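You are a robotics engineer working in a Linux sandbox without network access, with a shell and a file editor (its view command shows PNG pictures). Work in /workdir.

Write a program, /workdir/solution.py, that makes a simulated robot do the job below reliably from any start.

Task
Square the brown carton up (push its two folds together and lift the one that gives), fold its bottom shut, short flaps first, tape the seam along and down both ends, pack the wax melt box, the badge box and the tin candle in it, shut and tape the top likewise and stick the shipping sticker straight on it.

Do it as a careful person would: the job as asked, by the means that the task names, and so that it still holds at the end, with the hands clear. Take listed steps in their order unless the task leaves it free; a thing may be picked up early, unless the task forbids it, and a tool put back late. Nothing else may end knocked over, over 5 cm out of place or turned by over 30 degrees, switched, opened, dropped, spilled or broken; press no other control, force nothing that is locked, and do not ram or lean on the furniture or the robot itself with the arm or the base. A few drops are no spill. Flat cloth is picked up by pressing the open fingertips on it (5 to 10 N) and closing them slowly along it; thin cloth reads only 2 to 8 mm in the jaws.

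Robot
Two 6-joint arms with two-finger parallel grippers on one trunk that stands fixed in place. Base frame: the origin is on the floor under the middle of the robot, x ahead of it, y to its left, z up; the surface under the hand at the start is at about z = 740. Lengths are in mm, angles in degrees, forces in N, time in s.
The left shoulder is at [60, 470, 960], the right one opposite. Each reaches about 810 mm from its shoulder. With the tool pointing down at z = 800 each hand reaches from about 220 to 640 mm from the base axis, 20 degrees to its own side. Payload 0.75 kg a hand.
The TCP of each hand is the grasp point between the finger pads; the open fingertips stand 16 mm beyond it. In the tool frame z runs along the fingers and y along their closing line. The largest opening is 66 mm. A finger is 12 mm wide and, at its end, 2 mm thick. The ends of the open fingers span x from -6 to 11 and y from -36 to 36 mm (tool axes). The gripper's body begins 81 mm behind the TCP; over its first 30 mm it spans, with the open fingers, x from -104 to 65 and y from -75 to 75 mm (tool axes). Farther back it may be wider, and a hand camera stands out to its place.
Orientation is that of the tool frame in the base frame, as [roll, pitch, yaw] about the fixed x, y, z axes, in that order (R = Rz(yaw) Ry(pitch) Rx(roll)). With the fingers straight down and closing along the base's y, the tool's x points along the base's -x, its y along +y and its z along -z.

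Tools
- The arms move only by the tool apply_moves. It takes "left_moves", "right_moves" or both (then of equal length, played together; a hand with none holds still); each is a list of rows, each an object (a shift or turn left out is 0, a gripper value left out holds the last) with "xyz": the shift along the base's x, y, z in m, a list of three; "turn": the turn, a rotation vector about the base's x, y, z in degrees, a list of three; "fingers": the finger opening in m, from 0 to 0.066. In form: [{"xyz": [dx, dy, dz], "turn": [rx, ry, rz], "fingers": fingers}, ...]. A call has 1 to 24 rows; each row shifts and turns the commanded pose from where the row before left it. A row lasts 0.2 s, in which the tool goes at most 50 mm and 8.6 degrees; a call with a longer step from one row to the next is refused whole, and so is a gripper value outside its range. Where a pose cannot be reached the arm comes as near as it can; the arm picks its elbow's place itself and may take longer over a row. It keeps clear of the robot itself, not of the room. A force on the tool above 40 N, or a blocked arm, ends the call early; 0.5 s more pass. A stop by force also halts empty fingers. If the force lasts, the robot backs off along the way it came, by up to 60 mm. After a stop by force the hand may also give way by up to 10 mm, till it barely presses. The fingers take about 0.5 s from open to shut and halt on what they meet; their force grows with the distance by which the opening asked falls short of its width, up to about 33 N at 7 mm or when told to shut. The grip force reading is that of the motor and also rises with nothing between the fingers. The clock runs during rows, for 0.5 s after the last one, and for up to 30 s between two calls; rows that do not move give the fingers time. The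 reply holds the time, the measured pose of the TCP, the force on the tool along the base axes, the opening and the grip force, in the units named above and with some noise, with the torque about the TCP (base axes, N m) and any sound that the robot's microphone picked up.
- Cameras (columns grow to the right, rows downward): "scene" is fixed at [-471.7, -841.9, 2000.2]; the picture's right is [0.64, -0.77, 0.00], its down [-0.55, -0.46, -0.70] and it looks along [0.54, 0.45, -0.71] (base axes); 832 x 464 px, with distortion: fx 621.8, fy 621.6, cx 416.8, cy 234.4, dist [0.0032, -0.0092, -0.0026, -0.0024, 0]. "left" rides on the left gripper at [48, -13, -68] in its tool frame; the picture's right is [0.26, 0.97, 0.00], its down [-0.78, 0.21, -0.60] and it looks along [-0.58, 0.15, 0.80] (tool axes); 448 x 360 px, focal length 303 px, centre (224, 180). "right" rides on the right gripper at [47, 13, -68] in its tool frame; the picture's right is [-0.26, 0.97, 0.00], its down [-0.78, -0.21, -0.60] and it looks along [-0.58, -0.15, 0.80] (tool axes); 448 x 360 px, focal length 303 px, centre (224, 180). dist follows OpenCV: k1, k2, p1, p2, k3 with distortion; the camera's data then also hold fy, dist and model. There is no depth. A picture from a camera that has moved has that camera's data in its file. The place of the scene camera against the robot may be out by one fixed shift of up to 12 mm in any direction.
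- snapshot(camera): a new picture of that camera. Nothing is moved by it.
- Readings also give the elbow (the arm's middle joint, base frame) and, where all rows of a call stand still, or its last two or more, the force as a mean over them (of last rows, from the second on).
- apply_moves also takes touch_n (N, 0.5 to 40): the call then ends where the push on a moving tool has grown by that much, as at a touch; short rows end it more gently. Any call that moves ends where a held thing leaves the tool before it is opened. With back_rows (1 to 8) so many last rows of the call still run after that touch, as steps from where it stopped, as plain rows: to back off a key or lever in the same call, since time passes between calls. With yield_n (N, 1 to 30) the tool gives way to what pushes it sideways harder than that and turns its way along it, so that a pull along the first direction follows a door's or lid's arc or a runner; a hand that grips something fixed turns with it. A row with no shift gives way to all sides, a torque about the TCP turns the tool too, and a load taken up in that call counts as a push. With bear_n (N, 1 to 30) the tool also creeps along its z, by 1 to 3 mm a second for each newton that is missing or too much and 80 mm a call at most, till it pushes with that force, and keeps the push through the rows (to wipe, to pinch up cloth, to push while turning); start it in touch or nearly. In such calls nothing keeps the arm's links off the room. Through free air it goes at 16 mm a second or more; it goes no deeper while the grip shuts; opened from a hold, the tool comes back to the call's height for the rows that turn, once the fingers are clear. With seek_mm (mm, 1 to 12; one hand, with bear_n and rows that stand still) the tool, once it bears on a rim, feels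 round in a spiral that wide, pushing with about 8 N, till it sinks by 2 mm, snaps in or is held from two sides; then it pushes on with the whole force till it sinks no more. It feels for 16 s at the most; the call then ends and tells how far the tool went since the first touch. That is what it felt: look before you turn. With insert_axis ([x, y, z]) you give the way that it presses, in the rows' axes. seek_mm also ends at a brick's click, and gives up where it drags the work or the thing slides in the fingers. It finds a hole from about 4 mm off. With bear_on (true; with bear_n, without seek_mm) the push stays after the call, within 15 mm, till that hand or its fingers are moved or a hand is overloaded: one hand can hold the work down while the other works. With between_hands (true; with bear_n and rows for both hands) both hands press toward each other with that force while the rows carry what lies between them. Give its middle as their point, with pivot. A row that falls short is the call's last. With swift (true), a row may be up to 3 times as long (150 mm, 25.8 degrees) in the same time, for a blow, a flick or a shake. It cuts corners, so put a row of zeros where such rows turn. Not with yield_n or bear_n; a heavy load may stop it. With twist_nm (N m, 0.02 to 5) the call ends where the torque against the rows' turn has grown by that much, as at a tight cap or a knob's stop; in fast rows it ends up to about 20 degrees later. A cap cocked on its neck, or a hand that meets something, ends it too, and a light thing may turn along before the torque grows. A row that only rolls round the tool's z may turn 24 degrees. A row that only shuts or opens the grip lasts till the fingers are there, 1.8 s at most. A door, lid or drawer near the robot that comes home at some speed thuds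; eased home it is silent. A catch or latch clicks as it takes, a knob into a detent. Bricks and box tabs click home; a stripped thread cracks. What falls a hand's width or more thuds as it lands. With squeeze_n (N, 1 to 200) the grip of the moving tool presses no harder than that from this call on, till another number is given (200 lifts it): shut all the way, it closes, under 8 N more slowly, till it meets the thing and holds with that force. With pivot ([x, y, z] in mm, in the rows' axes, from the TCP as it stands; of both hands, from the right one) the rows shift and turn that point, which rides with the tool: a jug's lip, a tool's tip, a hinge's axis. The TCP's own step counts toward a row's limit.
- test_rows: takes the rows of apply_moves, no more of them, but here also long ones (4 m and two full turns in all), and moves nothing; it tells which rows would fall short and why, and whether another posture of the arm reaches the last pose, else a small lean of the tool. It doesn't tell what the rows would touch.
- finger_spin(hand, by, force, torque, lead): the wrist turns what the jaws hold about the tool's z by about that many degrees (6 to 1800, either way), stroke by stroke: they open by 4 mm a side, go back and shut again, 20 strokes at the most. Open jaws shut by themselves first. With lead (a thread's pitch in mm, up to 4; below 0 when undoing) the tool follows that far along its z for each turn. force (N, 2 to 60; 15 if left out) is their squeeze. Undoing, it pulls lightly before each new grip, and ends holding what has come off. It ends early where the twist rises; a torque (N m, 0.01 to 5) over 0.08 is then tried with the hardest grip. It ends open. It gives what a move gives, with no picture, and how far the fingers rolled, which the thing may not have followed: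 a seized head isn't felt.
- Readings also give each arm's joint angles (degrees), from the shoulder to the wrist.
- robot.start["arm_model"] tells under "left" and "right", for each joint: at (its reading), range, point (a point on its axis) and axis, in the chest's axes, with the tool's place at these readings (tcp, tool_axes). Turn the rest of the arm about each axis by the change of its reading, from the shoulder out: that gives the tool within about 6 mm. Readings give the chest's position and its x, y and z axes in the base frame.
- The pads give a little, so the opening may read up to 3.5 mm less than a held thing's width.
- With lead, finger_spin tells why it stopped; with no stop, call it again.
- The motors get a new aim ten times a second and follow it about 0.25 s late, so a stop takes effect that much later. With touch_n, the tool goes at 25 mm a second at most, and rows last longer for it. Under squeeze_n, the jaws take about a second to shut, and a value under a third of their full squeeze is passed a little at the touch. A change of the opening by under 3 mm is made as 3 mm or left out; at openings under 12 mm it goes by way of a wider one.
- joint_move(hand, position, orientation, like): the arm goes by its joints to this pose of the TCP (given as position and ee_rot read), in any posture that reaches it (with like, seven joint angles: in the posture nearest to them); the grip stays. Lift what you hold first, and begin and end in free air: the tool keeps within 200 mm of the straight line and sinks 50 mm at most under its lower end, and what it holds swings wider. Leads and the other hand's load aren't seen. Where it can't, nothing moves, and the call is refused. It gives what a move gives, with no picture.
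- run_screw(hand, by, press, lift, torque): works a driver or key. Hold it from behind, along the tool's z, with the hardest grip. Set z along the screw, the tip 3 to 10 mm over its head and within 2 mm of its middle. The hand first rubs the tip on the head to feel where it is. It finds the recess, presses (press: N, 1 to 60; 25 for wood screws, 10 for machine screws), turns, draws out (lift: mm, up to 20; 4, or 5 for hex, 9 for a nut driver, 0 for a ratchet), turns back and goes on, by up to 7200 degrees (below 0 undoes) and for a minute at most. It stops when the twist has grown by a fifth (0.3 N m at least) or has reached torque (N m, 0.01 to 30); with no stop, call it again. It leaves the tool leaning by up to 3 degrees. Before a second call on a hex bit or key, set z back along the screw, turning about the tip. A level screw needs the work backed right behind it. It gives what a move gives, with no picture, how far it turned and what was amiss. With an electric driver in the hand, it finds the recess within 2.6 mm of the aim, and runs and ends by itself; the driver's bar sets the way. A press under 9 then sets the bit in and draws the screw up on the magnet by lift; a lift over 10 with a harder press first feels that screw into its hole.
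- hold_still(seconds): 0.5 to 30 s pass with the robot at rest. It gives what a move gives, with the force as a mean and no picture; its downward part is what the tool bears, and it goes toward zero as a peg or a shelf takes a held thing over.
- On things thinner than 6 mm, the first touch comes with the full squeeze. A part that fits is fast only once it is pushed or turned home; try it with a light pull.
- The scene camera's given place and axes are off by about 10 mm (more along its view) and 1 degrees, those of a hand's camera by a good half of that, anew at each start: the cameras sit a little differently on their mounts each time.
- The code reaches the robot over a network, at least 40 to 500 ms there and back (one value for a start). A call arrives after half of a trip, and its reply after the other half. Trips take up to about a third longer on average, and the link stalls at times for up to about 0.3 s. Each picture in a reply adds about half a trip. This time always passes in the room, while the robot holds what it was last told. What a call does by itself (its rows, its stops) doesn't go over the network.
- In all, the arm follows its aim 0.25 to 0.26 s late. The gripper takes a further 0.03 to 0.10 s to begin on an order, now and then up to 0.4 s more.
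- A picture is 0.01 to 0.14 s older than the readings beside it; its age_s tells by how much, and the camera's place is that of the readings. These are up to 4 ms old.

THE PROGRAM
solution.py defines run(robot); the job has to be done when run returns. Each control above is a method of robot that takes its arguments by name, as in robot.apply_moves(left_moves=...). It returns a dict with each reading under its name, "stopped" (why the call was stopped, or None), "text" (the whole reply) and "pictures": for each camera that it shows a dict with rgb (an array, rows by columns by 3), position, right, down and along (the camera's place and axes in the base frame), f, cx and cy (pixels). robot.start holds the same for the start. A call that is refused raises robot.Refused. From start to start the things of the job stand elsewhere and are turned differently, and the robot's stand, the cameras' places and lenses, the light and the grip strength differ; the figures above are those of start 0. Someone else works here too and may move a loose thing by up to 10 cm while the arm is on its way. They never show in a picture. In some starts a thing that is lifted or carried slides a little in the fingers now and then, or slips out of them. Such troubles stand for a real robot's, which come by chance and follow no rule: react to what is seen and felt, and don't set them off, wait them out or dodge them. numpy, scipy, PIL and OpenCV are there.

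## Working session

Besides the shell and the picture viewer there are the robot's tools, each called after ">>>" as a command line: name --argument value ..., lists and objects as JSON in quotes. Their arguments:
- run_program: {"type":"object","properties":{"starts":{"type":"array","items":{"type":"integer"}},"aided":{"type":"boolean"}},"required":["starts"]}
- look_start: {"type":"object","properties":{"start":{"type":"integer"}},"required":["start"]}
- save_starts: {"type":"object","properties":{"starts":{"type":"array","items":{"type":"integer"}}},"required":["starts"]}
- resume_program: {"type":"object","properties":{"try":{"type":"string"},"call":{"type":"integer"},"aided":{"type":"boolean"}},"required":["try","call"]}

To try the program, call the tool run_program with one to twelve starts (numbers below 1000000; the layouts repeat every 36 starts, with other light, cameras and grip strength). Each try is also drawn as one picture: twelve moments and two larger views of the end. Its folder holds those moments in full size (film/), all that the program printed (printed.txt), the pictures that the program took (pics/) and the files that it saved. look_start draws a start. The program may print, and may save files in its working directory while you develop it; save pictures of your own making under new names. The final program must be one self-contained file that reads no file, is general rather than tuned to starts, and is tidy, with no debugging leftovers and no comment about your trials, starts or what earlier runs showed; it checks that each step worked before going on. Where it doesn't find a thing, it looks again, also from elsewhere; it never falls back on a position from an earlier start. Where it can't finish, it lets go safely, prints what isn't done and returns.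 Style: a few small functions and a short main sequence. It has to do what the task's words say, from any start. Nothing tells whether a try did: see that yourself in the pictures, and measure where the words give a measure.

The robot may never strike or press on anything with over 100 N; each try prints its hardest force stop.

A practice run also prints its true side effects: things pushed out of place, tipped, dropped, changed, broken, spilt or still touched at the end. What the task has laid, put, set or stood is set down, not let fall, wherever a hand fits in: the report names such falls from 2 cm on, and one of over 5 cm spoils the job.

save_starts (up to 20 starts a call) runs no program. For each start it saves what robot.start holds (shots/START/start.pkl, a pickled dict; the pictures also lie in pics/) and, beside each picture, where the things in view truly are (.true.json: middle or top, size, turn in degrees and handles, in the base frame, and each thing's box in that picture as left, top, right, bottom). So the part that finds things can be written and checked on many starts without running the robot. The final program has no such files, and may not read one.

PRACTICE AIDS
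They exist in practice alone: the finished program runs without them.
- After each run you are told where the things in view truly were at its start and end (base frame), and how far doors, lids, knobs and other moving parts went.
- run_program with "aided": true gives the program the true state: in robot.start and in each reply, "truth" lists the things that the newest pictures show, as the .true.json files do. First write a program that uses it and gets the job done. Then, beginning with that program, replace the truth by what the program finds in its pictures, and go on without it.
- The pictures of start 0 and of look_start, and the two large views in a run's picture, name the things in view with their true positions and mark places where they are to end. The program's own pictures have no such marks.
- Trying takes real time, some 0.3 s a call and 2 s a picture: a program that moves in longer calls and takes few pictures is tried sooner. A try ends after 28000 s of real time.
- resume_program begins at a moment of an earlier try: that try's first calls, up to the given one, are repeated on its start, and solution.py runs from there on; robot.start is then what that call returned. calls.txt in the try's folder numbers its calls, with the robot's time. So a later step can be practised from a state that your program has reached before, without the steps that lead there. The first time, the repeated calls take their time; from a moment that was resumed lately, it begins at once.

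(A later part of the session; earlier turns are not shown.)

```bash
cd /workdir; for e in e39 tp e44 e45 e46 e47 e48 e50 e51 e53 e54 e55; do echo "#### $e"; cat tools/$e.py; done
```

```text
#### e39
GG=gun_grasp(0,-1,-185); GG=(GG[0]+A(0,0,-4),GG[1])
def run(robot):
    global GG
    b=Bot(robot); B=truth_box(b)
    u=unit(B['R'][:,0]*A(1,1,0)); w=np.cross(UP,u); c=B['c']*A(1,1,0)+920.5*UP
    Rg=rot(UP,7); o=A(456,-646,769)+Rg@A(141.5,-50.5,0); p,R=held(GG,o,Rg)
    b.go('right',A(400,-400,1040),DOWN,50); b.jump('right',p+200*UP,R)
    b.go('right',p+60*UP,R,50,free=True)
    b.go('right',p+30*UP,R,50,free=True); b.go('right',p,R,50,step=15,free=True)
    b.grip('right',0,6); gun_in_hand(b)
    P=raise_path(GG,o,Rg,gunR(-az(-55),80),shift=A(40,120,0))
    b.play({'right':P[1:4]},step=20,turn=5,tag='raise'); gunlog(b,'right')
    if b.play({'right':P[4:]},step=20,turn=5,tag='raise') or b.last['right_opening']<10: gunlog(b,'right'); return
    if b.go('right',*held(GG,c+150*u-170*w-20*UP,gunR(-az(-25),90)),free=True,tag='upright'): return
    la=rot(UP,150)@u; RL=frame(-la*sind(40)-UP*cosd(40),x=la)
    b.go('left',c-40*u+130*UP,RL,66,free=True)
    b.go('left',c-40*u+60*UP,RL,66,free=True)
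    b.go('left',c-40*u+3*UP,F=-8*UP,step=8)
    b.go('left',F=-16*UP); B=truth_box(b)
    u=unit(B['R'][:,0]*A(1,1,0)); w=np.cross(UP,u); c=B['c']*A(1,1,0)+920.5*UP
    G=lambda a,z,al,F=(0,0,0):(*held(GG,c+a*u+z*UP,gunR(-u,al)),None,F)
    b.play({'right':[G(150,-20,88)]},free=True); b.play({'right':[G(150,-55,88)]},free=True);  b.play({'right':[G(140,-50,88)]},free=True,step=5)
    for i in range(2):
        o,Rg=see_gun(b); p,R=b.pose('right'); GG=(Rg.T@(p-o),Rg.T@R); log('GG',GG[0],rotvec(GG[1]@gun_grasp(0,-1)[1].T),'roller',A((o-c)@u,(o-c)@w,(o-c)[2]))
        b.play({'right':[G(135-i*4,-50,88)]},free=True,step=5)
    b.GG=GG; b.box=u,w,c; b.keep()
#### tp
class Tp:
    def __init__(s,b):
        global GG
        s.b=b; GG=b.GG; s.u,s.w,s.c=b.box; s.dw=getattr(b,'dw',0)
    def G(s,a,z,al,F=(0,0,0)): return (*held(GG,s.c+a*s.u+z*UP+s.dw*s.w,gunR(-s.u,al)),None,np.asarray(F,float))
    def loc(s,o): return A((o-s.c)@s.u,(o-s.c)@s.w,(o-s.c)[2])
    def Mz(s): return s.b.pose('right')[1][:,2]@s.b.last['right_ft_torque']
    def mv(s,a,z,al,F=(0,0,0),see=True,step=5,**kw):
        b=s.b; b.dw=s.dw; st=b.play({'right':[s.G(a,z,al,F)]},step=step,turn=3,quiet=True,**kw); p,R=b.pose('right'); o=p-R@GG[1].T@GG[0]
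        t=see_gun(b) if see else None
        log(b.n,f'{a} {z} {al}',np.round(A(np.dot(F,s.u),F[2]),1),'read',s.loc(o),'true',s.loc(t[0]) if t else '','F',b.force('right'),'Mz %.2f'%s.Mz(),'op',b.last['right_opening'])
        s.dw-=.6*s.loc(o)[1]
        return 'heard' in b.last['text']
    def nY(s,al): return -gunR(-s.u,al)[:,1]
#### e44
def run(robot):
    global GG
    b=Bot(robot); GG=b.GG; u,w,c=b.box
    G=lambda a,z,al,F=(0,0,0):(*held(GG,c+a*u+z*UP,gunR(-u,al)),None,F)
    loc=lambda o:A((o-c)@u,(o-c)@w,(o-c)[2])
    def mv(*P,tag='',step=5,see=True,**kw):
        b.play({'right':list(P)},step=step,turn=3,quiet=True,**kw); p,R=b.pose('right'); o=p-R@GG[1].T@GG[0]
        t=see_gun(b) if see else None
        log(b.n,tag,'read',loc(o),'true',loc(t[0]) if t else '','F',b.force('right'),'Mz %.2f'%(R[:,2]@b.last['right_ft_torque']),'op',b.last['right_opening'])
        return 'heard' in b.last['text']
    nY=lambda al:-gunR(-u,al)[:,1]
    for F in (3,5,6,7,8,9,10,11,12,14,16):
        if mv(G(120.5,-50,90,F*nY(90)),tag=f'F{F}',see=F%2): break
        if mv(G(120.5,-47,90,F*nY(90)),G(120.5,-50,90,F*nY(90)),tag=f'F{F} roll',see=0): break
    F+=1
    for a,z,al in ((120.5,-40,90),(120.5,-30,90),(120.5,-20,90),(120.5,-10,88),(120.5,-3,85)): mv(G(a,z,al,F*nY(al)),tag=f'{a} {z} {al}')
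    b.go('left',F=(0,0,0)); b.by('left',A(-30,20,40),step=10); b.by('left',A(0,200,30))
    look(b,'left',c+108*u-30*UP,A(-.35,-1,-.55),230)
#### e45
class Tp:
    def __init__(s,b):
        global GG
        s.b=b; GG=b.GG; s.u,s.w,s.c=b.box; s.dw=getattr(b,'dw',0)
    def G(s,a,z,al,F=(0,0,0)): return (*held(GG,s.c+a*s.u+z*UP+s.dw*s.w,gunR(-s.u,al)),None,np.asarray(F,float))
    def loc(s,o): return A((o-s.c)@s.u,(o-s.c)@s.w,(o-s.c)[2])
    def Mz(s): return s.b.pose('right')[1][:,2]@s.b.last['right_ft_torque']
    def mv(s,a,z,al,F=(0,0,0),see=True,step=5,**kw):
        b=s.b; b.dw=s.dw; st=b.play({'right':[s.G(a,z,al,F)]},step=step,turn=3,quiet=True,**kw); p,R=b.pose('right'); o=p-R@GG[1].T@GG[0]
        t=see_gun(b) if see else None
        log(b.n,f'{a} {z} {al}',np.round(A(np.dot(F,s.u),F[2]),1),'read',s.loc(o),'true',s.loc(t[0]) if t else '','F',b.force('right'),'Mz %.2f'%s.Mz(),'op',b.last['right_opening'])
        s.dw-=.6*s.loc(o)[1]
        return 'heard' in b.last['text']
    def nY(s,al): return -gunR(-s.u,al)[:,1]
def run(robot):
    b=Bot(robot); t=Tp(b); u,w,c=b.box; t.dw=-5
    t.mv(120.5,5,78,5*t.nY(78)); t.mv(114,13,70,1.5*t.nY(70)); t.mv(102,14,66); t.mv(98,12,66,-5*UP); t.mv(90,12,66,-8*UP); t.mv(75,12,66,-8*UP); t.mv(62,12,66,-8*UP)
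    b.go('left',F=(0,0,0)); b.by('left',A(-10,10,30),step=10); b.by('left',A(0,130,10))
    RL=frame(-w*sind(50)-UP*cosd(50),x=-w)
    b.go('left',c+58*w+40*UP-10*u,RL,66,free=True); b.go('left',c+58*w+3*UP-10*u,F=-6*UP,step=8); b.go('left',F=-12*UP)
    B=truth_box(b); u=unit(B['R'][:,0]*A(1,1,0)); w=np.cross(UP,u); c=B['c']*A(1,1,0)+920.5*UP; b.box=u,w,c; t.u,t.w,t.c=b.box
    for a,al in ((40,60),(10,54),(-20,48),(-50,42),(-80,38),(-95,36)): t.mv(a,12,al,-7*UP)
    truth_box(b)
#### e46
class Tp:
    def __init__(s,b):
        global GG
        s.b=b; GG=b.GG; s.u,s.w,s.c=b.box; s.dw=getattr(b,'dw',0)
    def G(s,a,z,al,F=(0,0,0)): return (*held(GG,s.c+a*s.u+z*UP+s.dw*s.w,gunR(-s.u,al)),None,np.asarray(F,float))
    def loc(s,o): return A((o-s.c)@s.u,(o-s.c)@s.w,(o-s.c)[2])
    def Mz(s): return s.b.pose('right')[1][:,2]@s.b.last['right_ft_torque']
    def mv(s,a,z,al,F=(0,0,0),see=True,step=5,**kw):
        b=s.b; b.dw=s.dw; st=b.play({'right':[s.G(a,z,al,F)]},step=step,turn=3,quiet=True,**kw); p,R=b.pose('right'); o=p-R@GG[1].T@GG[0]
        t=see_gun(b) if see else None
        log(b.n,f'{a} {z} {al}',np.round(A(np.dot(F,s.u),F[2]),1),'read',s.loc(o),'true',s.loc(t[0]) if t else '','F',b.force('right'),'Mz %.2f'%s.Mz(),'op',b.last['right_opening'])
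        s.dw-=.6*s.loc(o)[1]
        return 'heard' in b.last['text']
    def nY(s,al): return -gunR(-s.u,al)[:,1]
def run(robot):
    b=Bot(robot); t=Tp(b); u,w,c=b.box
    t.mv(-95,10,36,-11*UP,see=0); b.snap('scene')
    t.mv(-60,10,40,-11*UP,see=0); b.snap('scene')
    t.mv(-20,10,46,-11*UP,see=0); b.snap('scene')
    t.mv(40,10,52,-11*UP,see=0); b.snap('scene')
    t.mv(-20,10,46,-11*UP,see=0); b.snap('scene')
    t.mv(-60,10,40,-11*UP,see=0); b.snap('scene')
    t.mv(-100,10,36,-11*UP); b.snap('scene')
#### e47
class Tp:
    def __init__(s,b):
        global GG
        s.b=b; GG=b.GG; s.u,s.w,s.c=b.box; s.dw=getattr(b,'dw',0)
    def G(s,a,z,al,F=(0,0,0)): return (*held(GG,s.c+a*s.u+z*UP+s.dw*s.w,gunR(-s.u,al)),None,np.asarray(F,float))
    def loc(s,o): return A((o-s.c)@s.u,(o-s.c)@s.w,(o-s.c)[2])
    def Mz(s): return s.b.pose('right')[1][:,2]@s.b.last['right_ft_torque']
    def mv(s,a,z,al,F=(0,0,0),see=True,step=5,**kw):
        b=s.b; b.dw=s.dw; st=b.play({'right':[s.G(a,z,al,F)]},step=step,turn=3,quiet=True,**kw); p,R=b.pose('right'); o=p-R@GG[1].T@GG[0]
        t=see_gun(b) if see else None
        log(b.n,f'{a} {z} {al}',np.round(A(np.dot(F,s.u),F[2]),1),'read',s.loc(o),'true',s.loc(t[0]) if t else '','F',b.force('right'),'Mz %.2f'%s.Mz(),'op',b.last['right_opening'])
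        s.dw-=.6*s.loc(o)[1]
        return 'heard' in b.last['text']
    def nY(s,al): return -gunR(-s.u,al)[:,1]
def run(robot):
    b=Bot(robot); t=Tp(b); u,w,c=b.box
    for a,z,al,F in ((-112,10,34,-11*UP),(-122,10,32,-10*UP),(-130,10,30,-7*UP),(-132,4,30,-2*UP),(-130,-8,30,2*u),(-128,-12,30,4*u),(-128,-12,30,6*u),(-128,-12,30,8*u),(-128,-25,30,8*u),(-128,-40,30,8*u),(-128,-55,30,8*u)):
        t.mv(a,z,al,F)
#### e48
class Tp:
    def __init__(s,b):
        global GG
        s.b=b; GG=b.GG; s.u,s.w,s.c=b.box; s.dw=getattr(b,'dw',0)
    def G(s,a,z,al,F=(0,0,0)): return (*held(GG,s.c+a*s.u+z*UP+s.dw*s.w,gunR(-s.u,al)),None,np.asarray(F,float))
    def loc(s,o): return A((o-s.c)@s.u,(o-s.c)@s.w,(o-s.c)[2])
    def Mz(s): return s.b.pose('right')[1][:,2]@s.b.last['right_ft_torque']
    def mv(s,a,z,al,F=(0,0,0),see=True,step=5,**kw):
        b=s.b; b.dw=s.dw; st=b.play({'right':[s.G(a,z,al,F)]},step=step,turn=3,quiet=True,**kw); p,R=b.pose('right'); o=p-R@GG[1].T@GG[0]
        t=see_gun(b) if see else None
        log(b.n,f'{a} {z} {al}',np.round(A(np.dot(F,s.u),F[2]),1),'read',s.loc(o),'true',s.loc(t[0]) if t else '','F',b.force('right'),'Mz %.2f'%s.Mz(),'op',b.last['right_opening'])
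        s.dw-=.6*s.loc(o)[1]
        return 'heard' in b.last['text']
    def nY(s,al): return -gunR(-s.u,al)[:,1]
def run(robot):
    b=Bot(robot); t=Tp(b); u,w,c=b.box
    for al in (32,36,40,44,48,52,56,60,64):
        t.mv(-128,-48,al,4*u,see=al%8==0)
        if 'snap' in b.last['text']: break
    t.mv(-140,-48,al); t.mv(-160,-30,al); t.mv(-170,30,al); t.mv(-170,80,al,step=20)
    b.go('left',F=(0,0,0)); b.by('left',A(0,10,40),step=10); b.by('left',A(0,150,30)); b.by('right',A(100,-250,0)); b.snap('scene')
    look(b,'left',c-108*u-30*UP,A(.6,-.7,-.7),230)
    look(b,'left',c+108*u-30*UP,A(-.35,-1,-.55),230); truth_box(b)
#### e50
def run(robot):
    b=Bot(robot); u,w,c=b.box
    b.go('left',A(400,200,1000),DOWN)
    o,Rg=see_gun(b,('scene','right','left')); p,R=b.pose('right'); G=(Rg.T@(p-o),Rg.T@R); log('GG',G[0],rotvec(G[1]@gun_grasp(0,-1)[1].T))
    Rg=rot(UP,7); o=A(456,-580,769)+Rg@A(141.5,-50.5,0)
    P=raise_path(G,o,Rg,gunR(-az(-55),80),shift=A(40,60,0))
    log(trace('right',[b.goal['right']]+P[::-1],b.q('right')))
    b.play({'right':P[-1:]}); b.play({'right':P[::-1]},step=20,turn=5,tag='lay')
    b.grip('right',50); b.tool['right']=A(0,0,16); b.load['right']=(0,np.zeros(3)); b.by('right',120*UP,f=66)
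    B=truth_box(b); u=unit(B['R'][:,0]*A(1,1,0)); w=np.cross(UP,u); c=B['c']*A(1,1,0)+866*UP
    def pose(h,ph,d,up=0,sg=1):
        s=SIDE[h]; return c+s*w*(78.5+d)+up*UP,rot(w,sg*ph)@frame(-s*w,x=sx[h]*u)
    best=[]
    for sg in (1,-1):
        sc={}; sx={}; Q={}
        for h in SIDE:
            r=[]
            for k in (1,-1):
                sx[h]=k; m,q=trace(h,[pose(h,a,0,55,sg) for a in range(0,181,30)]); r.append((m,k,q)); log(sg,h,k,m,q[0],q[-1])
#### e51
def run(robot):
    b=Bot(robot)
    for h in SIDE: b.bias[h]*=0
    B=truth_box(b); u=unit(B['R'][:,0]*A(1,1,0)); w=np.cross(UP,u); c=B['c']*A(1,1,0)+866*UP; c1=A(385,-70,0)
    def pose(h,ph,d=0,up=0,F=0):
        s=SIDE[h]; be=12*(1-ph/90); z=740+max(108*sind(ph)+126*cosd(ph),108*sind(ph)-54*cosd(ph))+up
        cc=c+(c1-c)*ph/180; cc[2]=z
        return cc+s*w*(78.5+d+max(11*sind(be),-6*sind(be))),rot(w,ph)@frame(-s*w*cosd(be)-UP*sind(be),x=UP),66,-s*w*F
    for h in SIDE:
        m,q=trace(h,[pose(h,a,0,20)[:2] for a in range(0,181,15)]); log(h,m,q[0],q[len(q)//2],q[-1],b.q(h))
        p,R=pose(h,0,70,80)[:2]; b.jump(h,p,R,like=q[0])
    b.play({h:[pose(h,0,20)] for h in SIDE},free=True)
    b.play({h:[pose(h,0,0)] for h in SIDE},step=8)
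    b.play({h:[pose(h,0,0,F=9)] for h in SIDE},step=8); truth_box(b)
    for a in (0,45,90,135,180):
        b.play({h:[pose(h,x,0,20,9) for x in range(max(0,a-30),a+1,15)] for h in SIDE},step=20,turn=6,tag=f'ph{a}'); truth_box(b)
    b.play({h:[pose(h,180,0,-3,9)] for h in SIDE},step=8); truth_box(b)
    b.play({h:[pose(h,180,0,0,0),pose(h,180,25,0,0),pose(h,180,40,170,0)] for h in SIDE},step=15); truth_box(b)
    B=truth_box(b); u=-unit(B['R'][:,0]*A(1,1,0)); w=np.cross(UP,u); c=B['c']*A(1,1,0)+845*UP; log(u)
    def at(h,ph,r=58,off=7): s=SIDE[h]; return c+s*w*75+r*(-s*w*sind(ph)+UP*cosd(ph))+off*(s*w*cosd(ph)+UP*sind(ph))
    RS={h:frame(-s*w*sind(28)-UP*cosd(28),x=-s*w) for h,s in SIDE.items()}
    for h in SIDE:
        p=at(h,0,off=-25)+60*UP+SIDE[h]*w*30; m,Q=trace(h,[(p,RS[h])]+[(at(h,a),RS[h]) for a in (0,-45,-90)]); log(h,m,Q[0],b.q(h)); b.jump(h,p+SIDE[h]*w*60,RS[h],like=Q[0]); b.go(h,p,f=0,free=True)
    b.play({h:[(at(h,0,off=-22),RS[h],0)] for h in SIDE},free=True,step=15); truth_box(b)
    F={h:0 for h in SIDE}
    for a in (-8,-16,-28,-40,-52,-64,-76,-88,-100,-112):
        n={h:s*w*cosd(a)+UP*sind(a) for h,s in SIDE.items()}
        b.play({h:[(at(h,a,off=-np.interp(a,[-28,0],[4,16])),RS[h],0,n[h]*(min(7,-a/2)+F[h]))] for h in SIDE},step=8,tag=f'ph{a}')
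        for h in SIDE: F[h]=np.clip(F[h]+.3*(b.goal[h][0]-b.at(h))@n[h],-4,7)
        if a in (-16,-40,-64,-88,-112): truth_box(b)
    robot.hold_still(seconds=15)
    b.play({h:[(at(h,a,off=-6),RS[h]) for a in (-100,-85,-70,-55)]+[(at(h,-45)+A(0,10*SIDE[h],90),RS[h])] for h in SIDE},step=10); truth_box(b)
    robot.hold_still(seconds=20); truth_box(b)
#### e53
def run(robot):
    b=Bot(robot)
    for h in SIDE: b.bias[h]*=0
    b.snap('scene'); t=b.T['shipping sticker']; c=A(*t['centre']); d=az(t['yaw']+90); n=np.cross(UP,d); g=c-45*d; L=25
    z=d*cosd(L)-UP*sind(L); opts=[]
    for k in (1,-1):
        R=frame(z,x=k*n); m,Q=trace('left',[(g-60*z,R),(g,R),(g-100*d+150*UP,R),(A(340,-70,960),R)]); log(k,m,Q[0],Q[-1]); opts.append((m,k,R,Q[0]))
    m,k,R,q=max(opts,key=lambda x:x[0])
    b.go('right',A(400,-350,1100),DOWN,66); look(b,'right',g+A(-20,0,20),A(0,1,-.45),430)
    b.jump('left',g-60*z+120*UP,R,like=q); b.go('left',g-45*z,R,30,free=True); b.go('left',g-25*z,free=True); b.go('left',g,step=10); b.trim('left'); b.snap('left'); b.snap('right')
    b.grip('left',0,6); b.snap('left'); b.snap('right'); log(b.T['shipping sticker'])
    for dd in (A(-10,0,3),A(-20,0,5),A(-30,0,10),A(-40,0,20),A(-20,0,60)):
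        b.by('left',dd,step=8); b.snap('right'); log(b.T['shipping sticker'])
    b.snap('left'); b.snap('scene')
#### e54
def run(robot):
    b=Bot(robot)
    u=az(-1); w=np.cross(UP,u); c=A(401,-70,920.5)+30*w
    R0=b.goal['left'][1]; k=np.sign(R0[:,0]@w)
    RL=lambda L:frame(u*cosd(L)-UP*sind(L),x=k*w)
    def see(tag=''):
        b.T={}; b.snap('right'); t=b.T.get('shipping sticker')
        if t: log('   ',tag,np.round(A((t['centre']-c)@u,(t['centre']-c)@w,(t['centre']-c)[2])),t['yaw'],t['tilt'],t['foot_top_z'])
    b.go('right',A(400,-350,1100),DOWN,66); look(b,'right',c+20*UP,A(0,1,-.3),260)
    b.go('left',A(370,200,1010),RL(30)); b.go('left',c-25*u+85*UP,RL(30),free=True); see()
    for a,z in ((-25,65),(-25,55),(-28,45),(-34,35),(-39,25),(-42,15),(-44,8),(-45,3)):
        b.go('left',c+a*u+z*UP,step=6); see(f'{a} {z}')
    b.grip('left',8); see('open')
    for a,z in ((-52,6),(-60,10),(-75,20),(-100,40)):
        b.go('left',c+a*u+z*UP,step=6); see(f'{a} {z}')
    b.snap('scene')
#### e55
def run(robot):
    b=Bot(robot)
    u=az(-1); w=np.cross(UP,u); c=A(401,-70,920.5)+30*w
    def see(tag='',cam='scene'):
        b.T={}; b.snap(cam); t=b.T.get('shipping sticker')
        if t: log('   ',tag,np.round(A((t['centre']-c)@u,(t['centre']-c)@w,(t['centre']-c)[2])),t['yaw'],t['tilt'],t['foot_top_z'],[k for k in t if k not in('name','centre','size','yaw','tilt','foot_top_z','box')])
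    RR=lambda L:frame(w*sind(L)-UP*cosd(L),x=w)
    b.go('right',c+10*u+70*UP-110*w,RR(25),20); b.go("right",c+22*u+30*UP,free=True); b.go('right',c+26*u+8*UP,free=True,step=10); see('',"right")
    b.go('right',c+26*u,F=-8*UP,step=5); see('pressed far','right')
    b.go('right',c+26*u+12*UP);b.go('right',c-0*u+12*UP,step=10); b.go('right',c-0*u,F=-11*UP,step=5); see('pressed','right')
    b.grip('left',10); see('open','right')
    for a,z in ((-49,3),(-54,4),(-60,6),(-75,12),(-100,40)):
        b.go('left',c+a*u+z*UP,step=6); see(f'{a} {z}','right')
    b.by('left',A(0,150,60)); b.go('right',c-0*u+20*UP); see('off','right')
    for a in (-22,-42,26,0):
        b.go('right',c+a*u+15*UP,step=10); b.go('right',c+a*u,F=-8*UP,step=5); b.go('right',c+a*u+15*UP); see(f'dab {a}','right')
    b.by('right',A(0,-150,80)); look(b,'right',c+10*UP,A(0,1,-.3),200); see('end','right'); see('end')
```

```bash
cd /workdir; python3 tools/layouts.py; for e in e15 e16 e17; do echo "#### $e"; head -c 1800 tools/$e.py; done; ls runs | tail -30
```

```text
#### e15
def run(robot):
    b=Bot(robot)
    B=truth_box(b); u,v=B['R'][:,0],B['R'][:,1]; o=B['o']*A(1,1,0)+TABLE*UP
    P=lambda a,c,z:o+a*u+c*v+z*UP
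    RL=frame(sind(25)*v-cosd(25)*UP+.15*u,y=-v); RL=best('left',P(-15,-140,20),[RL,RL@rot(UP,180)])
    RR=frame(-u-UP,x=-v)
    b.play({'left':[(P(-15,-140,70),RL,0)],'right':[(P(268,-30,70),RR,20)]},free=True)
    b.play({'left':[(P(-15,-140,12),RL,0)],'right':[(P(268,-30,20),RR,20)]},free=True)
    z0=b.feel('left',-UP,30)[2]-TABLE; z1=b.feel('right',-UP,30)[2]-TABLE
    b.go('left',P(-15,-140,z0+4.5)); b.trim('left',axis=UP,tol=.7)
    for i in range(4): b.by('left',5*v,tag='in',quiet=True); b.trim('left',axis=UP,tol=1)
    b.feel('left',-UP,20,lag=7)
    B=truth_box(b); o=B['o']*A(1,1,0)+TABLE*UP; u,v=B['R'][:,0],B['R'][:,1]
    def fold(th,push,press=0):
        du=np.interp(th,[2,45,90,125],[-9.6,-12.8,-3.6,4.7]); dz=np.interp(th,[2,45],[1,-3.6])
        return (P(105+150*cosd(th)+du-push,-30,3.5+150*sind(th)+dz+z1-8.3)-press*(cosd(th)*u+sind(th)*UP),RR)
    b.go('right',P(268,-30,z1+1.5)); b.go('right',*fold(2,6),step=6)
    b.play({'right':[fold(t,6) for t in range(5,46,4)]},tag='crack'); truth_box(b)
    b.play({'right':[fold(t,3) for t in range(41,8,-4)]},tag='down'); truth_box(b)
    b.by('left',-15*v+10*UP); b.by('left',80*UP)
    B=truth_box(b); o=B['o']*A(1,1,0)+TABLE*UP; u,v=B['R'][:,0],B['R'][:,1]
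    RL=frame(sind(38)*u-cosd(38)*UP,x=v)
    b.go('left',P(-122,-30,90),RL,free=True); b.go('left',P(-122,-30,14),free=True)
    z0=b.feel('left',-UP,30)[2]-TABLE
    b.go('left',P(-105,-30,z0+2),step=6); truth_box(b)
    b.go('right',*fold(10,15),step=6); truth_box(b)
    for a in (10,25,40,55,70):
        b.play({'right':[fold(t,np.interp(t,[10,40,85],[18,15,6]),np.interp(t,[55,85],[0,4])) for t in (a+5,a+10,a+15)]},t#### e16
def gun_frame(t):
    return A(*t['centre']),rot(UP,t['yaw'])
def run(robot):
    b=Bot(robot)
    b.go('right',A(400,-330,1000),DOWN,66,free=True); b.snap('right'); b.snap('scene')
    log(b.T['red tape gun'])
    c,G=gun_frame(b.T['red tape gun'])
    R=frame(-UP,x=-G[:,0]); p=c+G@A(-50,-17,0); p[2]=TABLE+14
    b.go('right',p+120*UP,R,50,free=True); b.go('right',p,free=True); b.grip('right',0)
    b.by('right',80*UP); b.by('right',A(-30,-230,0)); b.by('right',-77*UP,step=20); b.grip('right',50); b.by('right',150*UP)
    B=truth_box(b); log(b.T.get('red tape gun')); u,v=B['R'][:,0],B['R'][:,1]; o=B['o']*A(1,1,0)+TABLE*UP
    P=lambda a,c,z:o+a*u+c*v+z*UP
    RL=frame(sind(25)*v-cosd(25)*UP+.15*u,y=-v); RL=best('left',P(-15,-140,20),[RL,RL@rot(UP,180)])
    RR=frame(-u-UP,x=-v)
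    b.play({'left':[(P(-15,-145,70),RL,0)],'right':[(P(275,-30,100),RR,20)]},free=True)
    b.play({'left':[(P(-15,-145,12),RL,0)],'right':[(P(275,-30,20),RR,20)]},free=True)
    z0=b.feel('left',-UP,30)[2]-TABLE; z1=b.feel('right',-UP,30)[2]-TABLE
    b.go('left',P(-15,-145,z0+4.5)); b.trim('left',axis=UP,tol=.7)
    b.go('right',P(275,-30,z1+1.5)); b.go('right',P(246,-30,z1+1.5),step=6)
    for i in range(5): b.by('left',6*v,tag='in',quiet=True); b.trim('left',axis=UP,tol=1)
    b.feel('left',-UP,20,lag=7)
    B=truth_box(b); o=B['o']*A(1,1,0)+TABLE*UP; u,v=B['R'][:,0],B['R'][:,1]
    def fold(th,push,press=0):
        du=np.interp(th,[2,45,90,125],[-9.6,-12.8,-3.6,4.7]); dz=np.interp(th,[2,45],[1,-3.6])
        return (P(105+150*cosd(th)+du-push,-30,3.5+150*sind(th)+dz+z1-8.3)-press*(cosd(th)*u+sind(th)*UP),RR)
    b.go('right',*fold(2,6),step=6)
    b.play({'right':[fold(t,6) for t in range(5,46,4)]},tag='crack'); truth_box(b)
    b.play({'right':[fold(t,3) for t in range(41,8,-4)]},tag='dow#### e17
def gun_frame(t):
    return A(*t['centre']),rot(UP,t['yaw'])
def run(robot):
    b=Bot(robot)
    b.go('right',A(380,-330,900),DOWN,66,free=True)
    B=truth_box(b); log(b.T.get('red tape gun')); u,v=B['R'][:,0],B['R'][:,1]; o=B['o']*A(1,1,0)+TABLE*UP
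    P=lambda a,c,z:o+a*u+c*v+z*UP
    RL=frame(sind(25)*v-cosd(25)*UP+.15*u,y=-v); RL=best('left',P(-15,-140,20),[RL,RL@rot(UP,180)])
    RR=frame(-u-UP,x=-v)
    b.play({'left':[(P(-15,-145,70),RL,0)],'right':[(P(275,-30,100),RR,20)]},free=True)
    b.play({'left':[(P(-15,-145,12),RL,0)],'right':[(P(275,-30,20),RR,20)]},free=True)
    z0=b.feel('left',-UP,30)[2]-TABLE; z1=b.feel('right',-UP,30)[2]-TABLE
    b.go('left',P(-15,-145,z0+4.5)); b.trim('left',axis=UP,tol=.7)
    b.go('right',P(275,-30,z1+1.5)); b.go('right',P(246,-30,z1+1.5),step=6)
    for i in range(5): b.by('left',6*v,tag='in',quiet=True); b.trim('left',axis=UP,tol=1)
    b.feel('left',-UP,20,lag=7)
    B=truth_box(b); o=B['o']*A(1,1,0)+TABLE*UP; u,v=B['R'][:,0],B['R'][:,1]
    def fold(th,push,press=0):
        du=np.interp(th,[2,45,90,125],[-9.6,-12.8,-3.6,4.7]); dz=np.interp(th,[2,45],[1,-3.6])
        return (P(105+150*cosd(th)+du-push,-30,3.5+150*sind(th)+dz+z1-8.3)-press*(cosd(th)*u+sind(th)*UP),RR)
    b.go('right',*fold(2,6),step=6)
    b.play({'right':[fold(t,6) for t in range(5,46,4)]},tag='crack'); truth_box(b)
    b.play({'right':[fold(t,3) for t in range(41,8,-4)]},tag='down'); truth_box(b)
    b.by('left',-15*v+10*UP); b.by('left',80*UP)
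    B=truth_box(b); o=B['o']*A(1,1,0)+TABLE*UP; u,v=B['R'][:,0],B['R'][:,1]
    RL=frame(sind(38)*u-cosd(38)*UP,x=-v)
    b.go('left',P(-122,-30,90),RL,free=True); b.go('left',P(-122,-30,14),free=True)
    z0=b.feel('left',-UP,30)[2]-TABLE
    b.go('left',P(-105,-30,z0+2),step=6); truth_box(b)
    b.go('right'055_start33
056_start0
056_start13
056_start16
056_start22
056_start35
056_start8
057_start16
058_start16
059_start33
060_start33
061_start33
062_start33
063_start33
064_start33
065_start33
066_start33
067_start33
068_start33
069_start33
070_start33
071_start33
072_start33
073_start33
074_start33
075_start33
076_start33
077_start16
077_start3
077_start31
```

View /workdir/view/a.png

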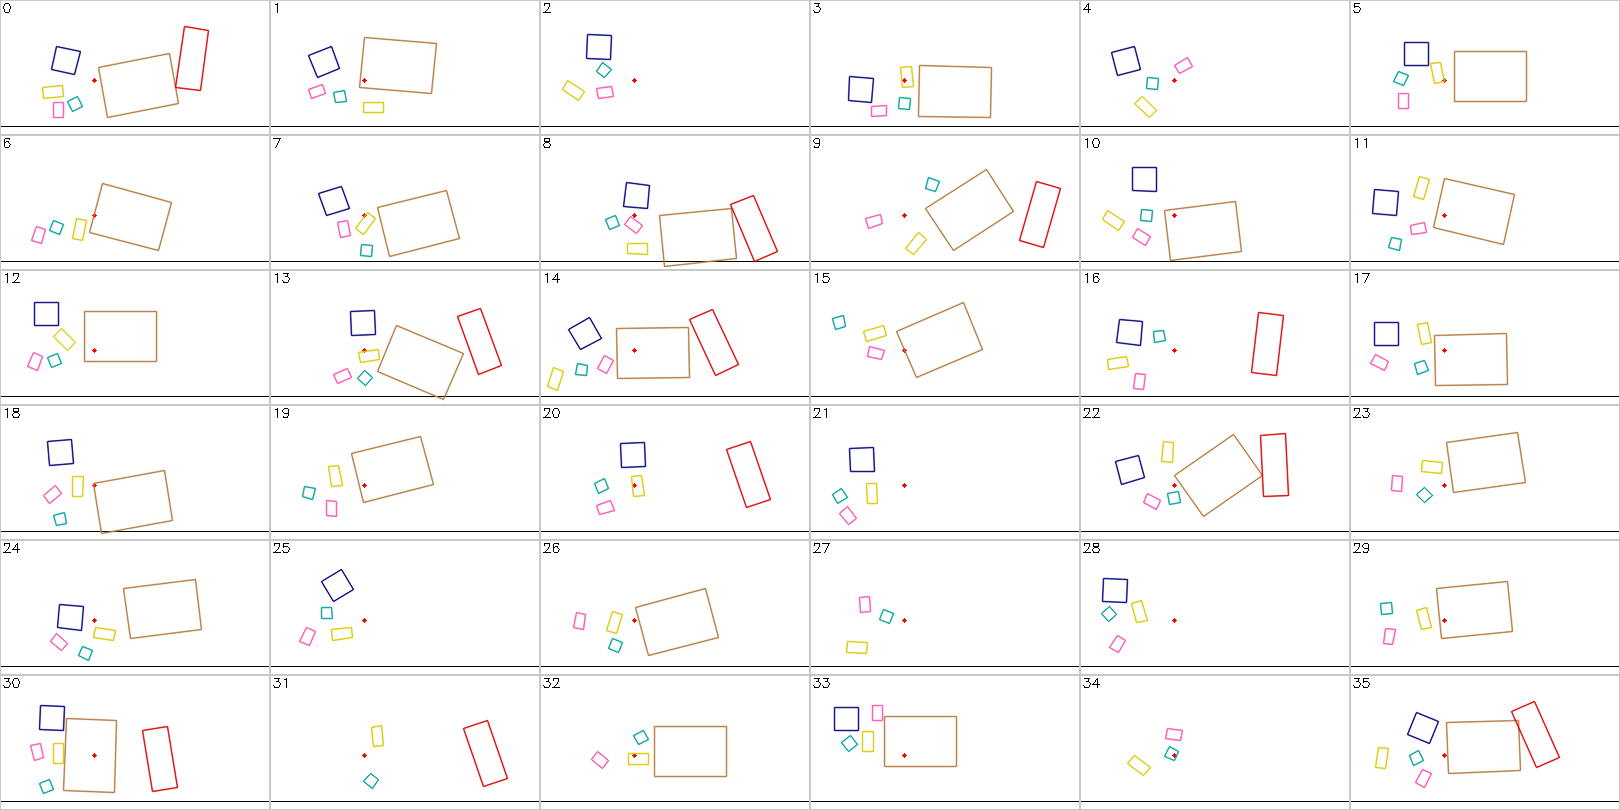

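```bash
cd /workdir; for e in e18 e19; do echo "#### $e"; head -c 1500 tools/$e.py; echo; done; grep -l "slide" tools/e*.py; cat runs/077_start16/log.txt | tail -32; nproc; cat runs/077_start16/calls.txt | tail -3
```

```text
#### e18
def run(robot):
    b=Bot(robot)
    b.go('right',A(380,-420,900),DOWN,66,free=True)
    def where():
        B=truth_box(b); u,v=B['R'][:,0],B['R'][:,1]; o=B['o']*A(1,1,0)+TABLE*UP
        return u,v,lambda a,c,z:o+a*u+c*v+z*UP
    u,v,P=where()
    RL=frame(sind(30)*u-cosd(30)*UP,x=-v)
    b.go('left',P(-125,0,80),RL,0,free=True); b.go('left',P(-125,0,14),free=True)
    z0=b.feel('left',-UP,30)[2]-TABLE
    b.go('left',P(-125,0,z0+3)); b.go('left',P(-50,0,z0+3),step=8); b.by('left',-12*u)
    for lean,hl,hr in [(38,0,2),(38,0,6),(38,1.5,4)]:
        log('== variant',lean,hl,hr)
        u,v,P=where()
        RL=frame(sind(lean)*u-cosd(lean)*UP,x=-v); RR=frame(-sind(lean)*u-cosd(lean)*UP,x=-v)
        b.play({'left':[(P(-118,-10,40),RL,0)],'right':[(P(270,-10,60),RR,0)]},free=True,quiet=True)
        b.play({'left':[(P(-118,-10,10),RL,0)],'right':[(P(270,-10,10),RR,0)]},free=True,quiet=True)
        z0=b.feel('left',-UP,30)[2]-TABLE; z1=b.feel('right',-UP,30)[2]-TABLE
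        b.play({'left':[(P(-118,-10,z0+hl+.5),RL,0)],'right':[(P(270,-10,z1+hr+.5),RR,0)]},quiet=True)
        b.trim('left',axis=UP,tol=.7); b.trim('right',axis=UP,tol=.7)
        for k in (0,8,16,24):
            b.play({'left':[(P(-105+k,-10,z0+hl+.5),RL,0)],'right':[(P(255-k,-10,z1+hr+.5),RR,0)]},step=8,tag=f'push{k}',quiet=k<24)
        truth_box(b)
        for i in range(3):
            b.by('right',7*UP,tag='lift'); B=truth_box(b)
        if B['th']>6: break
        b.play({'left':[(P(-125,-10,8),RL,0)],'
#### e19
def run(robot):
    b=Bot(robot)
    b.go('right',A(380,-420,900),DOWN,66,free=True)
    def where():
        B=truth_box(b); u,v=B['R'][:,0],B['R'][:,1]; o=B['o']*A(1,1,0)+TABLE*UP
        return u,v,lambda a,c,z:o+a*u+c*v+z*UP
    u,v,P=where()
    RL=frame(sind(35)*v-cosd(35)*UP,x=-u); RR=frame(-UP,x=-v)
    b.play({'left':[(P(10,-140,70),RL,0)],'right':[(P(185,-10,70),RR,66)]},free=True)
    b.play({'left':[(P(10,-140,12),RL,0)],'right':[(P(185,-10,20),RR,66)]},free=True)
    z0=b.feel('left',-UP,30)[2]-TABLE; z1=b.feel('right',-UP,30,lag=4)[2]-TABLE
    b.go('left',P(10,-140,z0+5)); b.trim('left',axis=UP,tol=.6)
    for i in range(7):
        b.by('left',5*v+3*u,tag='in'); 
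        if i in(3,6): truth_box(b)
    b.feel('left',-UP,20,lag=5); truth_box(b); b.snap('left'); b.snap('right')

[1] jump l [ 357  250 1109] q [ 19 -27 150 136  48  21]
[3] jump r [ 364 -463 1102] q [-44 -20 144  93  88  42]
[6] jump l [ 408  -18 1057] q [ 71  25  94  71 -56  93]
[8] jump l [ 376   36 1134] q [53 -1 93  4 30 93]
[10] jump l [ 446   88 1023] q [43 11 88  5 44  9]
[12] jump l [411  12 999] q [ 71  43  55 -61  87  -2]
[14] jump l [ 465  135 1075] q [ 22   6 107  91  46   5]
[16] jump l [ 365  112 1056] q [ 75  10 116  81 -71 158]
[18] jump l [ 359   31 1039] q [ 71  30  58 139 -87  77]
[20] jump l [ 362  278 1032] q [ 50   6  92 149 -95 119]
[22] jump r [ 406 -117 1054] q [ 65   5 125  55 -58 110]
[24] jump r [ 377 -172 1135] q [ 72   1  96 109 -83 134]
[26] jump r [ 449 -218 1018] q [ 41  -2 106 -25  43  -7]
[28] jump r [ 412 -143  999] q [ 41  -2 134 -16 -25  98]
[30] jump r [ 463 -273 1072] q [ 39 -15 131  72 -26 153]
[32] jump r [ 363 -246 1051] q [ 21 -22 153 -45 -47 152]
[34] jump r [ 359 -224 1036] q [ 38 -19 120   4  41 138]
[36] jump r [ 360 -520 1037] q [-17 -39 136  15  43 140]
time 135.92728567123413
left [-0.26, 0.09, 0.53, -0.39, 0.15, -1.92] [ 0.2 -2.4  2. ]
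right [-1.47, 0.28, 0.13, 3.88, 1.93, -3.6] [6.7 1.8 3. ]
[11.  -4.5  0.4 -0.3  0.7 -0.2]
2
37 50.0 s snapshot
38 50.2 s snapshot
39 55.1 s snapshot
```

```bash
cd /workdir; grep -v "snap\|^     " runs/033_start33/log.txt | cut -c1-150 | tail -62 | head -58; echo ......; grep -v "snap" runs/038_start33/log.txt | cut -c1-150
```

```text
[21] seat l [458.8  38.  744.8] e [-2.3 -0.8 -0.3] F [-5  7  2] op 0.0 q [38 53 68 33 50  9]
[21] seat r [ 404.  -319.2  745.6] e [-0.5 -0.5  1.5] F [-4 -4  4] op 0.0 q [  9  27 125  57  32 -32]
   e {'left': np.float64(1.4050293884994103), 'right': np.float64(-0.03539599616692257)}
[22] seat l [457.3  36.8 744.1] e [-3.8 -2.   0.4] F [-3  6  3] op 0.0 q [39 53 68 33 50 10]
[22] seat r [ 402.4 -320.   745.5] e [-2.1 -1.2  1.4] F [-2 -3  0] op 0.0 q [  9  27 125  57  32 -32]
   e {'left': np.float64(0.6920917291090332), 'right': np.float64(-0.06144392681846611)}
[23] seat l [458.8  37.4 742.3] e [-2.3 -1.4 -0.7] F [-2  5  0] op 0.0 q [39 54 67 33 50 10]
[23] seat r [ 405.4 -320.5  746. ] e [ 0.9 -1.7  1.9] F [-2 -4  1] op 0.0 q [  9  27 125  57  32 -32]
   e {'left': np.float64(-1.1207594667048584), 'right': np.float64(0.4515800385073625)}
[24] push7 l [460.7  36.3 741.5] e [ 1.9 -1.1 -0.8] F [1 8 4] op 0.0 q [39 54 68 33 49 10]
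[24] push7 r [ 404.5 -320.2  748.6] e [-0.9  0.3  2.5] F [-1 -7 -2] op 0.0 q [  9  26 125  56  33 -32]
[25] push11 l [460.7  36.  741.6] e [ 1.9 -1.4 -0.7] F [ 4 12  4] op 0.0 q [38 54 68 34 49 10]
[25] push11 r [ 405.4 -320.4  749. ] e [0. 0. 3.] F [ -1 -12  -1] op 0.0 q [  8  26 125  57  33 -32]
[26] push15 l [460.4  35.6 741.5] e [ 1.6 -1.8 -0.8] F [ 2 16  6] op 0.0 q [38 54 68 35 49 10]
[26] push15 r [ 406.3 -320.7  749.4] e [ 0.9 -0.3  3.4] F [ -3 -16  -3] op 0.0 q [  8  26 125  56  33 -32]
[27] push19 l [459.9  35.5 741.6] e [ 1.1 -1.9 -0.7] F [ 4 16  1] op 0.0 q [38 54 68 35 49  9]
[27] push19 r [ 407.2 -320.5  750. ] e [ 1.8 -0.   4. ] F [ -3 -19  -2] op 0.0 q [  8  26 125  57  33 -32]
   box o [444.5 -67.4 743.7] c [ 434.3 -141.6  748.3] u az -97.8 uz -0.00 vz 0.00 th 3.5
[29] th6 r [ 410.8 -320.7  762.1] e [ 3.5 -1.   1.6] F [-1 -2  0] op 0.0 q [  8  24 124  55  34 -30]
[29] th6 l [459.3  36.2 741.8] e [-0.6  0.7  0.2] F [-1  1  3] op 0.0 q [38 54 68 35 49  8]
[30] th10 r [ 410.1 -320.9  768.7] e [ 2.6 -2.5 -2.2] F [ 0 -1 -1] op 0.0 q [  8  23 124  53  35 -26]
[30] th10 l [461.2  35.3 742.3] e [ 1.3 -0.2  0.7] F [ 0  2 -1] op 0.0 q [38 54 68 35 49  8]
   box o [446.4 -68.  748.6] c [ 436.5 -141.8  757.7] u az -97.6 uz 0.04 vz 0.01 th 4.8
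[32] th16 r [ 410.9 -317.   785.4] e [ 2.8 -2.2 -0.8] F [ -3 -20   1] op 0.0 q [  9  21 124  50  37 -22]
[32] th16 l [458.9  33.5 743.1] e [-1.  -2.   1.4] F [ 0 22 -1] op 0.0 q [38 54 68 35 49  9]
[33] th24 r [ 412.7 -309.5  807.6] e [ 3.6 -0.9  1.4] F [ -2 -16   3] op 0.0 q [ 10  18 123  46  39 -16]
[33] th24 l [459.   33.1 743.4] e [-0.9 -2.4  1.8] F [ 1 18 -1] op 0.0 q [38 54 68 35 49  9]
[34] th32 r [ 413.5 -297.9  827.6] e [2.9 1.3 2.6] F [  0 -12   3] op 0.0 q [ 11  15 121  44  41 -11]
[34] th32 l [459.5  33.3 743.4] e [-0.4 -2.2  1.8] F [-1 14 -2] op 0.0 q [39 54 67 35 49 10]
   box o [444.7 -71.3 744.8] c [ 436.8 -131.8  788.5] u az -97.5 uz -0.01 vz -0.00 th 36.2
[36] th40 r [ 414.8 -284.1  844.8] e [2.2 2.8 2.8] F [ -1 -10   5] op 0.0 q [ 14  13 120  41  43  -6]
[36] th40 l [459.2  33.2 743.4] e [-0.6 -2.3  1.8] F [ 2 10  0] op 0.0 q [39 54 67 35 49 10]
[37] th50 r [ 415.5 -265.2  862. ] e [0.  3.1 1.6] F [-1 -7  4] op 0.0 q [ 17  12 117  38  45   0]
[37] th50 l [458.1  32.5 743. ] e [-1.8 -3.   1.4] F [ 0 10 -1] op 0.0 q [39 54 67 34 49 10]
[38] th60 r [ 418.5 -244.7  875. ] e [-0.4  2.1 -0. ] F [-1 -6  4] op 0.0 q [ 20  12 114  36  46   6]
[38] th60 l [457.7  32.4 743. ] e [-2.2 -3.1  1.4] F [-2  9 -1] op 0.0 q [39 54 67 34 49 10]
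   box o [442.  -72.8 745.1] c [ 437.5 -106.   812.2] u az -97.9 uz -0.02 vz -0.00 th 64.5
[40] th68 r [ 420.8 -224.7  883.9] e [-1.1  3.2  0.2] F [-4 -6 11] op 0.0 q [ 23  13 110  34  47  10]
[40] th68 l [457.   31.7 743.1] e [-2.9 -3.8  1.5] F [ 1  7 -1] op 0.0 q [39 54 67 34 49 10]
[41] th76 r [ 423.8 -210.5  887.6] e [-1.3 -2.3 -1.9] F [-6 -9 12] op 0.0 q [ 25  14 107  32  48  14]
[41] th76 l [458.3  33.1 742.8] e [-1.6 -2.4  1.1] F [ 1  5 -2] op 0.0 q [39 54 67 34 49 10]
   box o [442.7 -73.1 744.8] c [440.6 -89.1 818.1] u az -98.1 uz -0.01 vz -0.00 th 78.3
[43]  l [466.   66.  742.5] e [ 1.4  0.9 -4.1] F [ 4 -2 -2] op 0.0 q [36 51 73 35 48  5]
[44]  l [473.2 124.5 883.4] e [-0.8  0.1 -3.1] F [ 1  0 -1] op 0.0 q [30 33 77 30 63  9]
[45] th84 r [ 427.3 -187.   891.3] e [-0.9  0.8 -1. ] F [-3 -3 11] op 0.0 q [ 27  16 104  31  48  17]
   box o [442.7 -72.  743.5] c [442.1 -76.9 818.4] u az -97.7 uz -0.00 vz -0.00 th 86.4
[47] th92 r [ 430.3 -165.6  891.7] e [-1.2  1.7 -0.7] F [-2 -2 10] op 0.0 q [ 30  18 101  30  48  21]
   box o [442.7 -72.2 743.7] c [443.6 -66.2 818.4] u az -97.8 uz -0.00 vz -0.00 th 94.8
[49] th100 r [ 433.2 -144.7  889. ] e [-1.5  2.4 -0.8] F [-2  0 10] op 0.0 q [32 20 98 29 48 23]
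   box o [443.1 -71.9 743.9] c [445.4 -55.5 817. ] u az -97.9 uz -0.00 vz 0.00 th 102.9
[51] th108 r [ 434.6 -123.5  883.1] e [-3.2  3.9 -1.4] F [-1  0 10] op 0.0 q [34 23 94 28 47 25]
[52] th116 r [ 436.8 -104.1  874.2] e [-4.   4.6 -2.4] F [-2  1  8] op 0.0 q [36 26 91 28 47 27]
[53] th124 r [439.3 -90.4 859.5] e [-4.2  0.9 -6.6] F [-2  0  3] op 0.0 q [38 29 89 27 46 29]
   box o [442.  -81.1 743.5] c [449.2 -33.8 801.3] u az -98.5 uz -0.00 vz -0.00 th 129.7
[55] th112 r [ 434.6 -114.9  875.5] e [-4.5  4.4 -2.1] F [3 4 3] op 0.0 q [35 24 94 28 46 26]
[56] th100 r [ 429.8 -142.7  886.6] e [-4.7  5.2  1. ] F [3 3 5] op 0.0 q [33 20 98 29 47 23]
   box o [442.1 -81.8 743.6] c [445.5 -60.3 815.3] u az -98.7 uz 0.00 vz -0.00 th 106.7
[58] th92 r [ 427.  -161.3  890.2] e [-4.5  6.1  1.5] F [2 3 6] op 0.0 q [ 31  18 101  30  47  20]
......
   box o [442.  -81.1 743.5] c [449.2 -33.8 801.3] u az -98.5 uz -0.00 vz -0.00 th 129.7
[2] th138 r [449.  -83.9 849.8] e [7.5 0.8 9.6] F [-6 -7 19] op 0.0 q [37 31 87 28 44 28]
   box o [445.6 -84.9 743.6] c [455.  -32.5 796.4] u az -100.2 uz 0.00 vz 0.00 th 135.0
[4] th146 r [458.5 -70.7 849.7] e [15.1  1.7 24.6] F [ -8 -11  26] op 0.0 q [38 33 85 28 43 30]
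   box o [454.7 -72.  743.6] c [465.1 -19.8 796.5] u az -101.3 uz 0.00 vz -0.00 th 135.0
[6] th154 r [467.  -57.9 849.5] e [22.1  4.3 40.9] F [-10 -14  35] op 0.0 q [39 35 82 28 41 30]
   box o [463.3 -59.2 743.6] c [474.   -7.1 796.5] u az -101.6 uz 0.00 vz -0.00 th 135.0
[8] th160 r [470.8 -52.1 850.1] e [25.   4.1 54.9] F [0 2 4] op 0.0 q [39 36 81 29 41 30]
     stopped in row 3 (right hand): the force on the tool passed its limit at 40 N (the readings are from after the stop); the commanded pose is now t
   box o [467.7 -53.2 743.6] c [478.5  -1.1 796.5] u az -101.6 uz 0.00 vz -0.00 th 135.0
[10] th146 r [450.9 -64.6 850.4] e [ 7.6  7.8 25.3] F [ 5  5 11] op 0.0 q [39 30 92 35 33 23]
[11] th130 r [436.9 -97.8 853.5] e [-2.5  1.2  0.2] F [3 3 0] op 0.0 q [37 26 97 34 36 22]
[12] th115 r [ 433.2 -127.9  874.6] e [-1.5  2.2  2.5] F [3 4 2] op 0.0 q [ 34  21 102  35  38  20]
[13] th100 r [ 429.2 -162.7  887.8] e [-0.3  2.1  5.7] F [2 3 3] op 0.0 q [ 30  16 107  36  40  15]
[14] th88 r [ 423.5 -189.1  891.7] e [-1.6  4.7  8.4] F [0 1 7] op 0.0 q [ 27  13 111  39  40  10]
   box o [445.1 -97.2 743.6] c [446.4 -91.7 818.4] u az -101.7 uz -0.00 vz -0.00 th 94.4
[16]  r [ 416.6 -255.5  911.6] e [ 0.4 -2.4 -1.7] F [2 2 0] op 0.0 q [ 18   6 116  37  47   5]
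   box o [445.4 -97.4 743.6] c [ 444.5 -101.1  818.5] u az -101.8 uz -0.00 vz 0.00 th 87.2
   box o [445.4 -97.4 743.6] c [ 444.5 -101.1  818.5] u az -101.8 uz -0.00 vz 0.00 th 87.2
```

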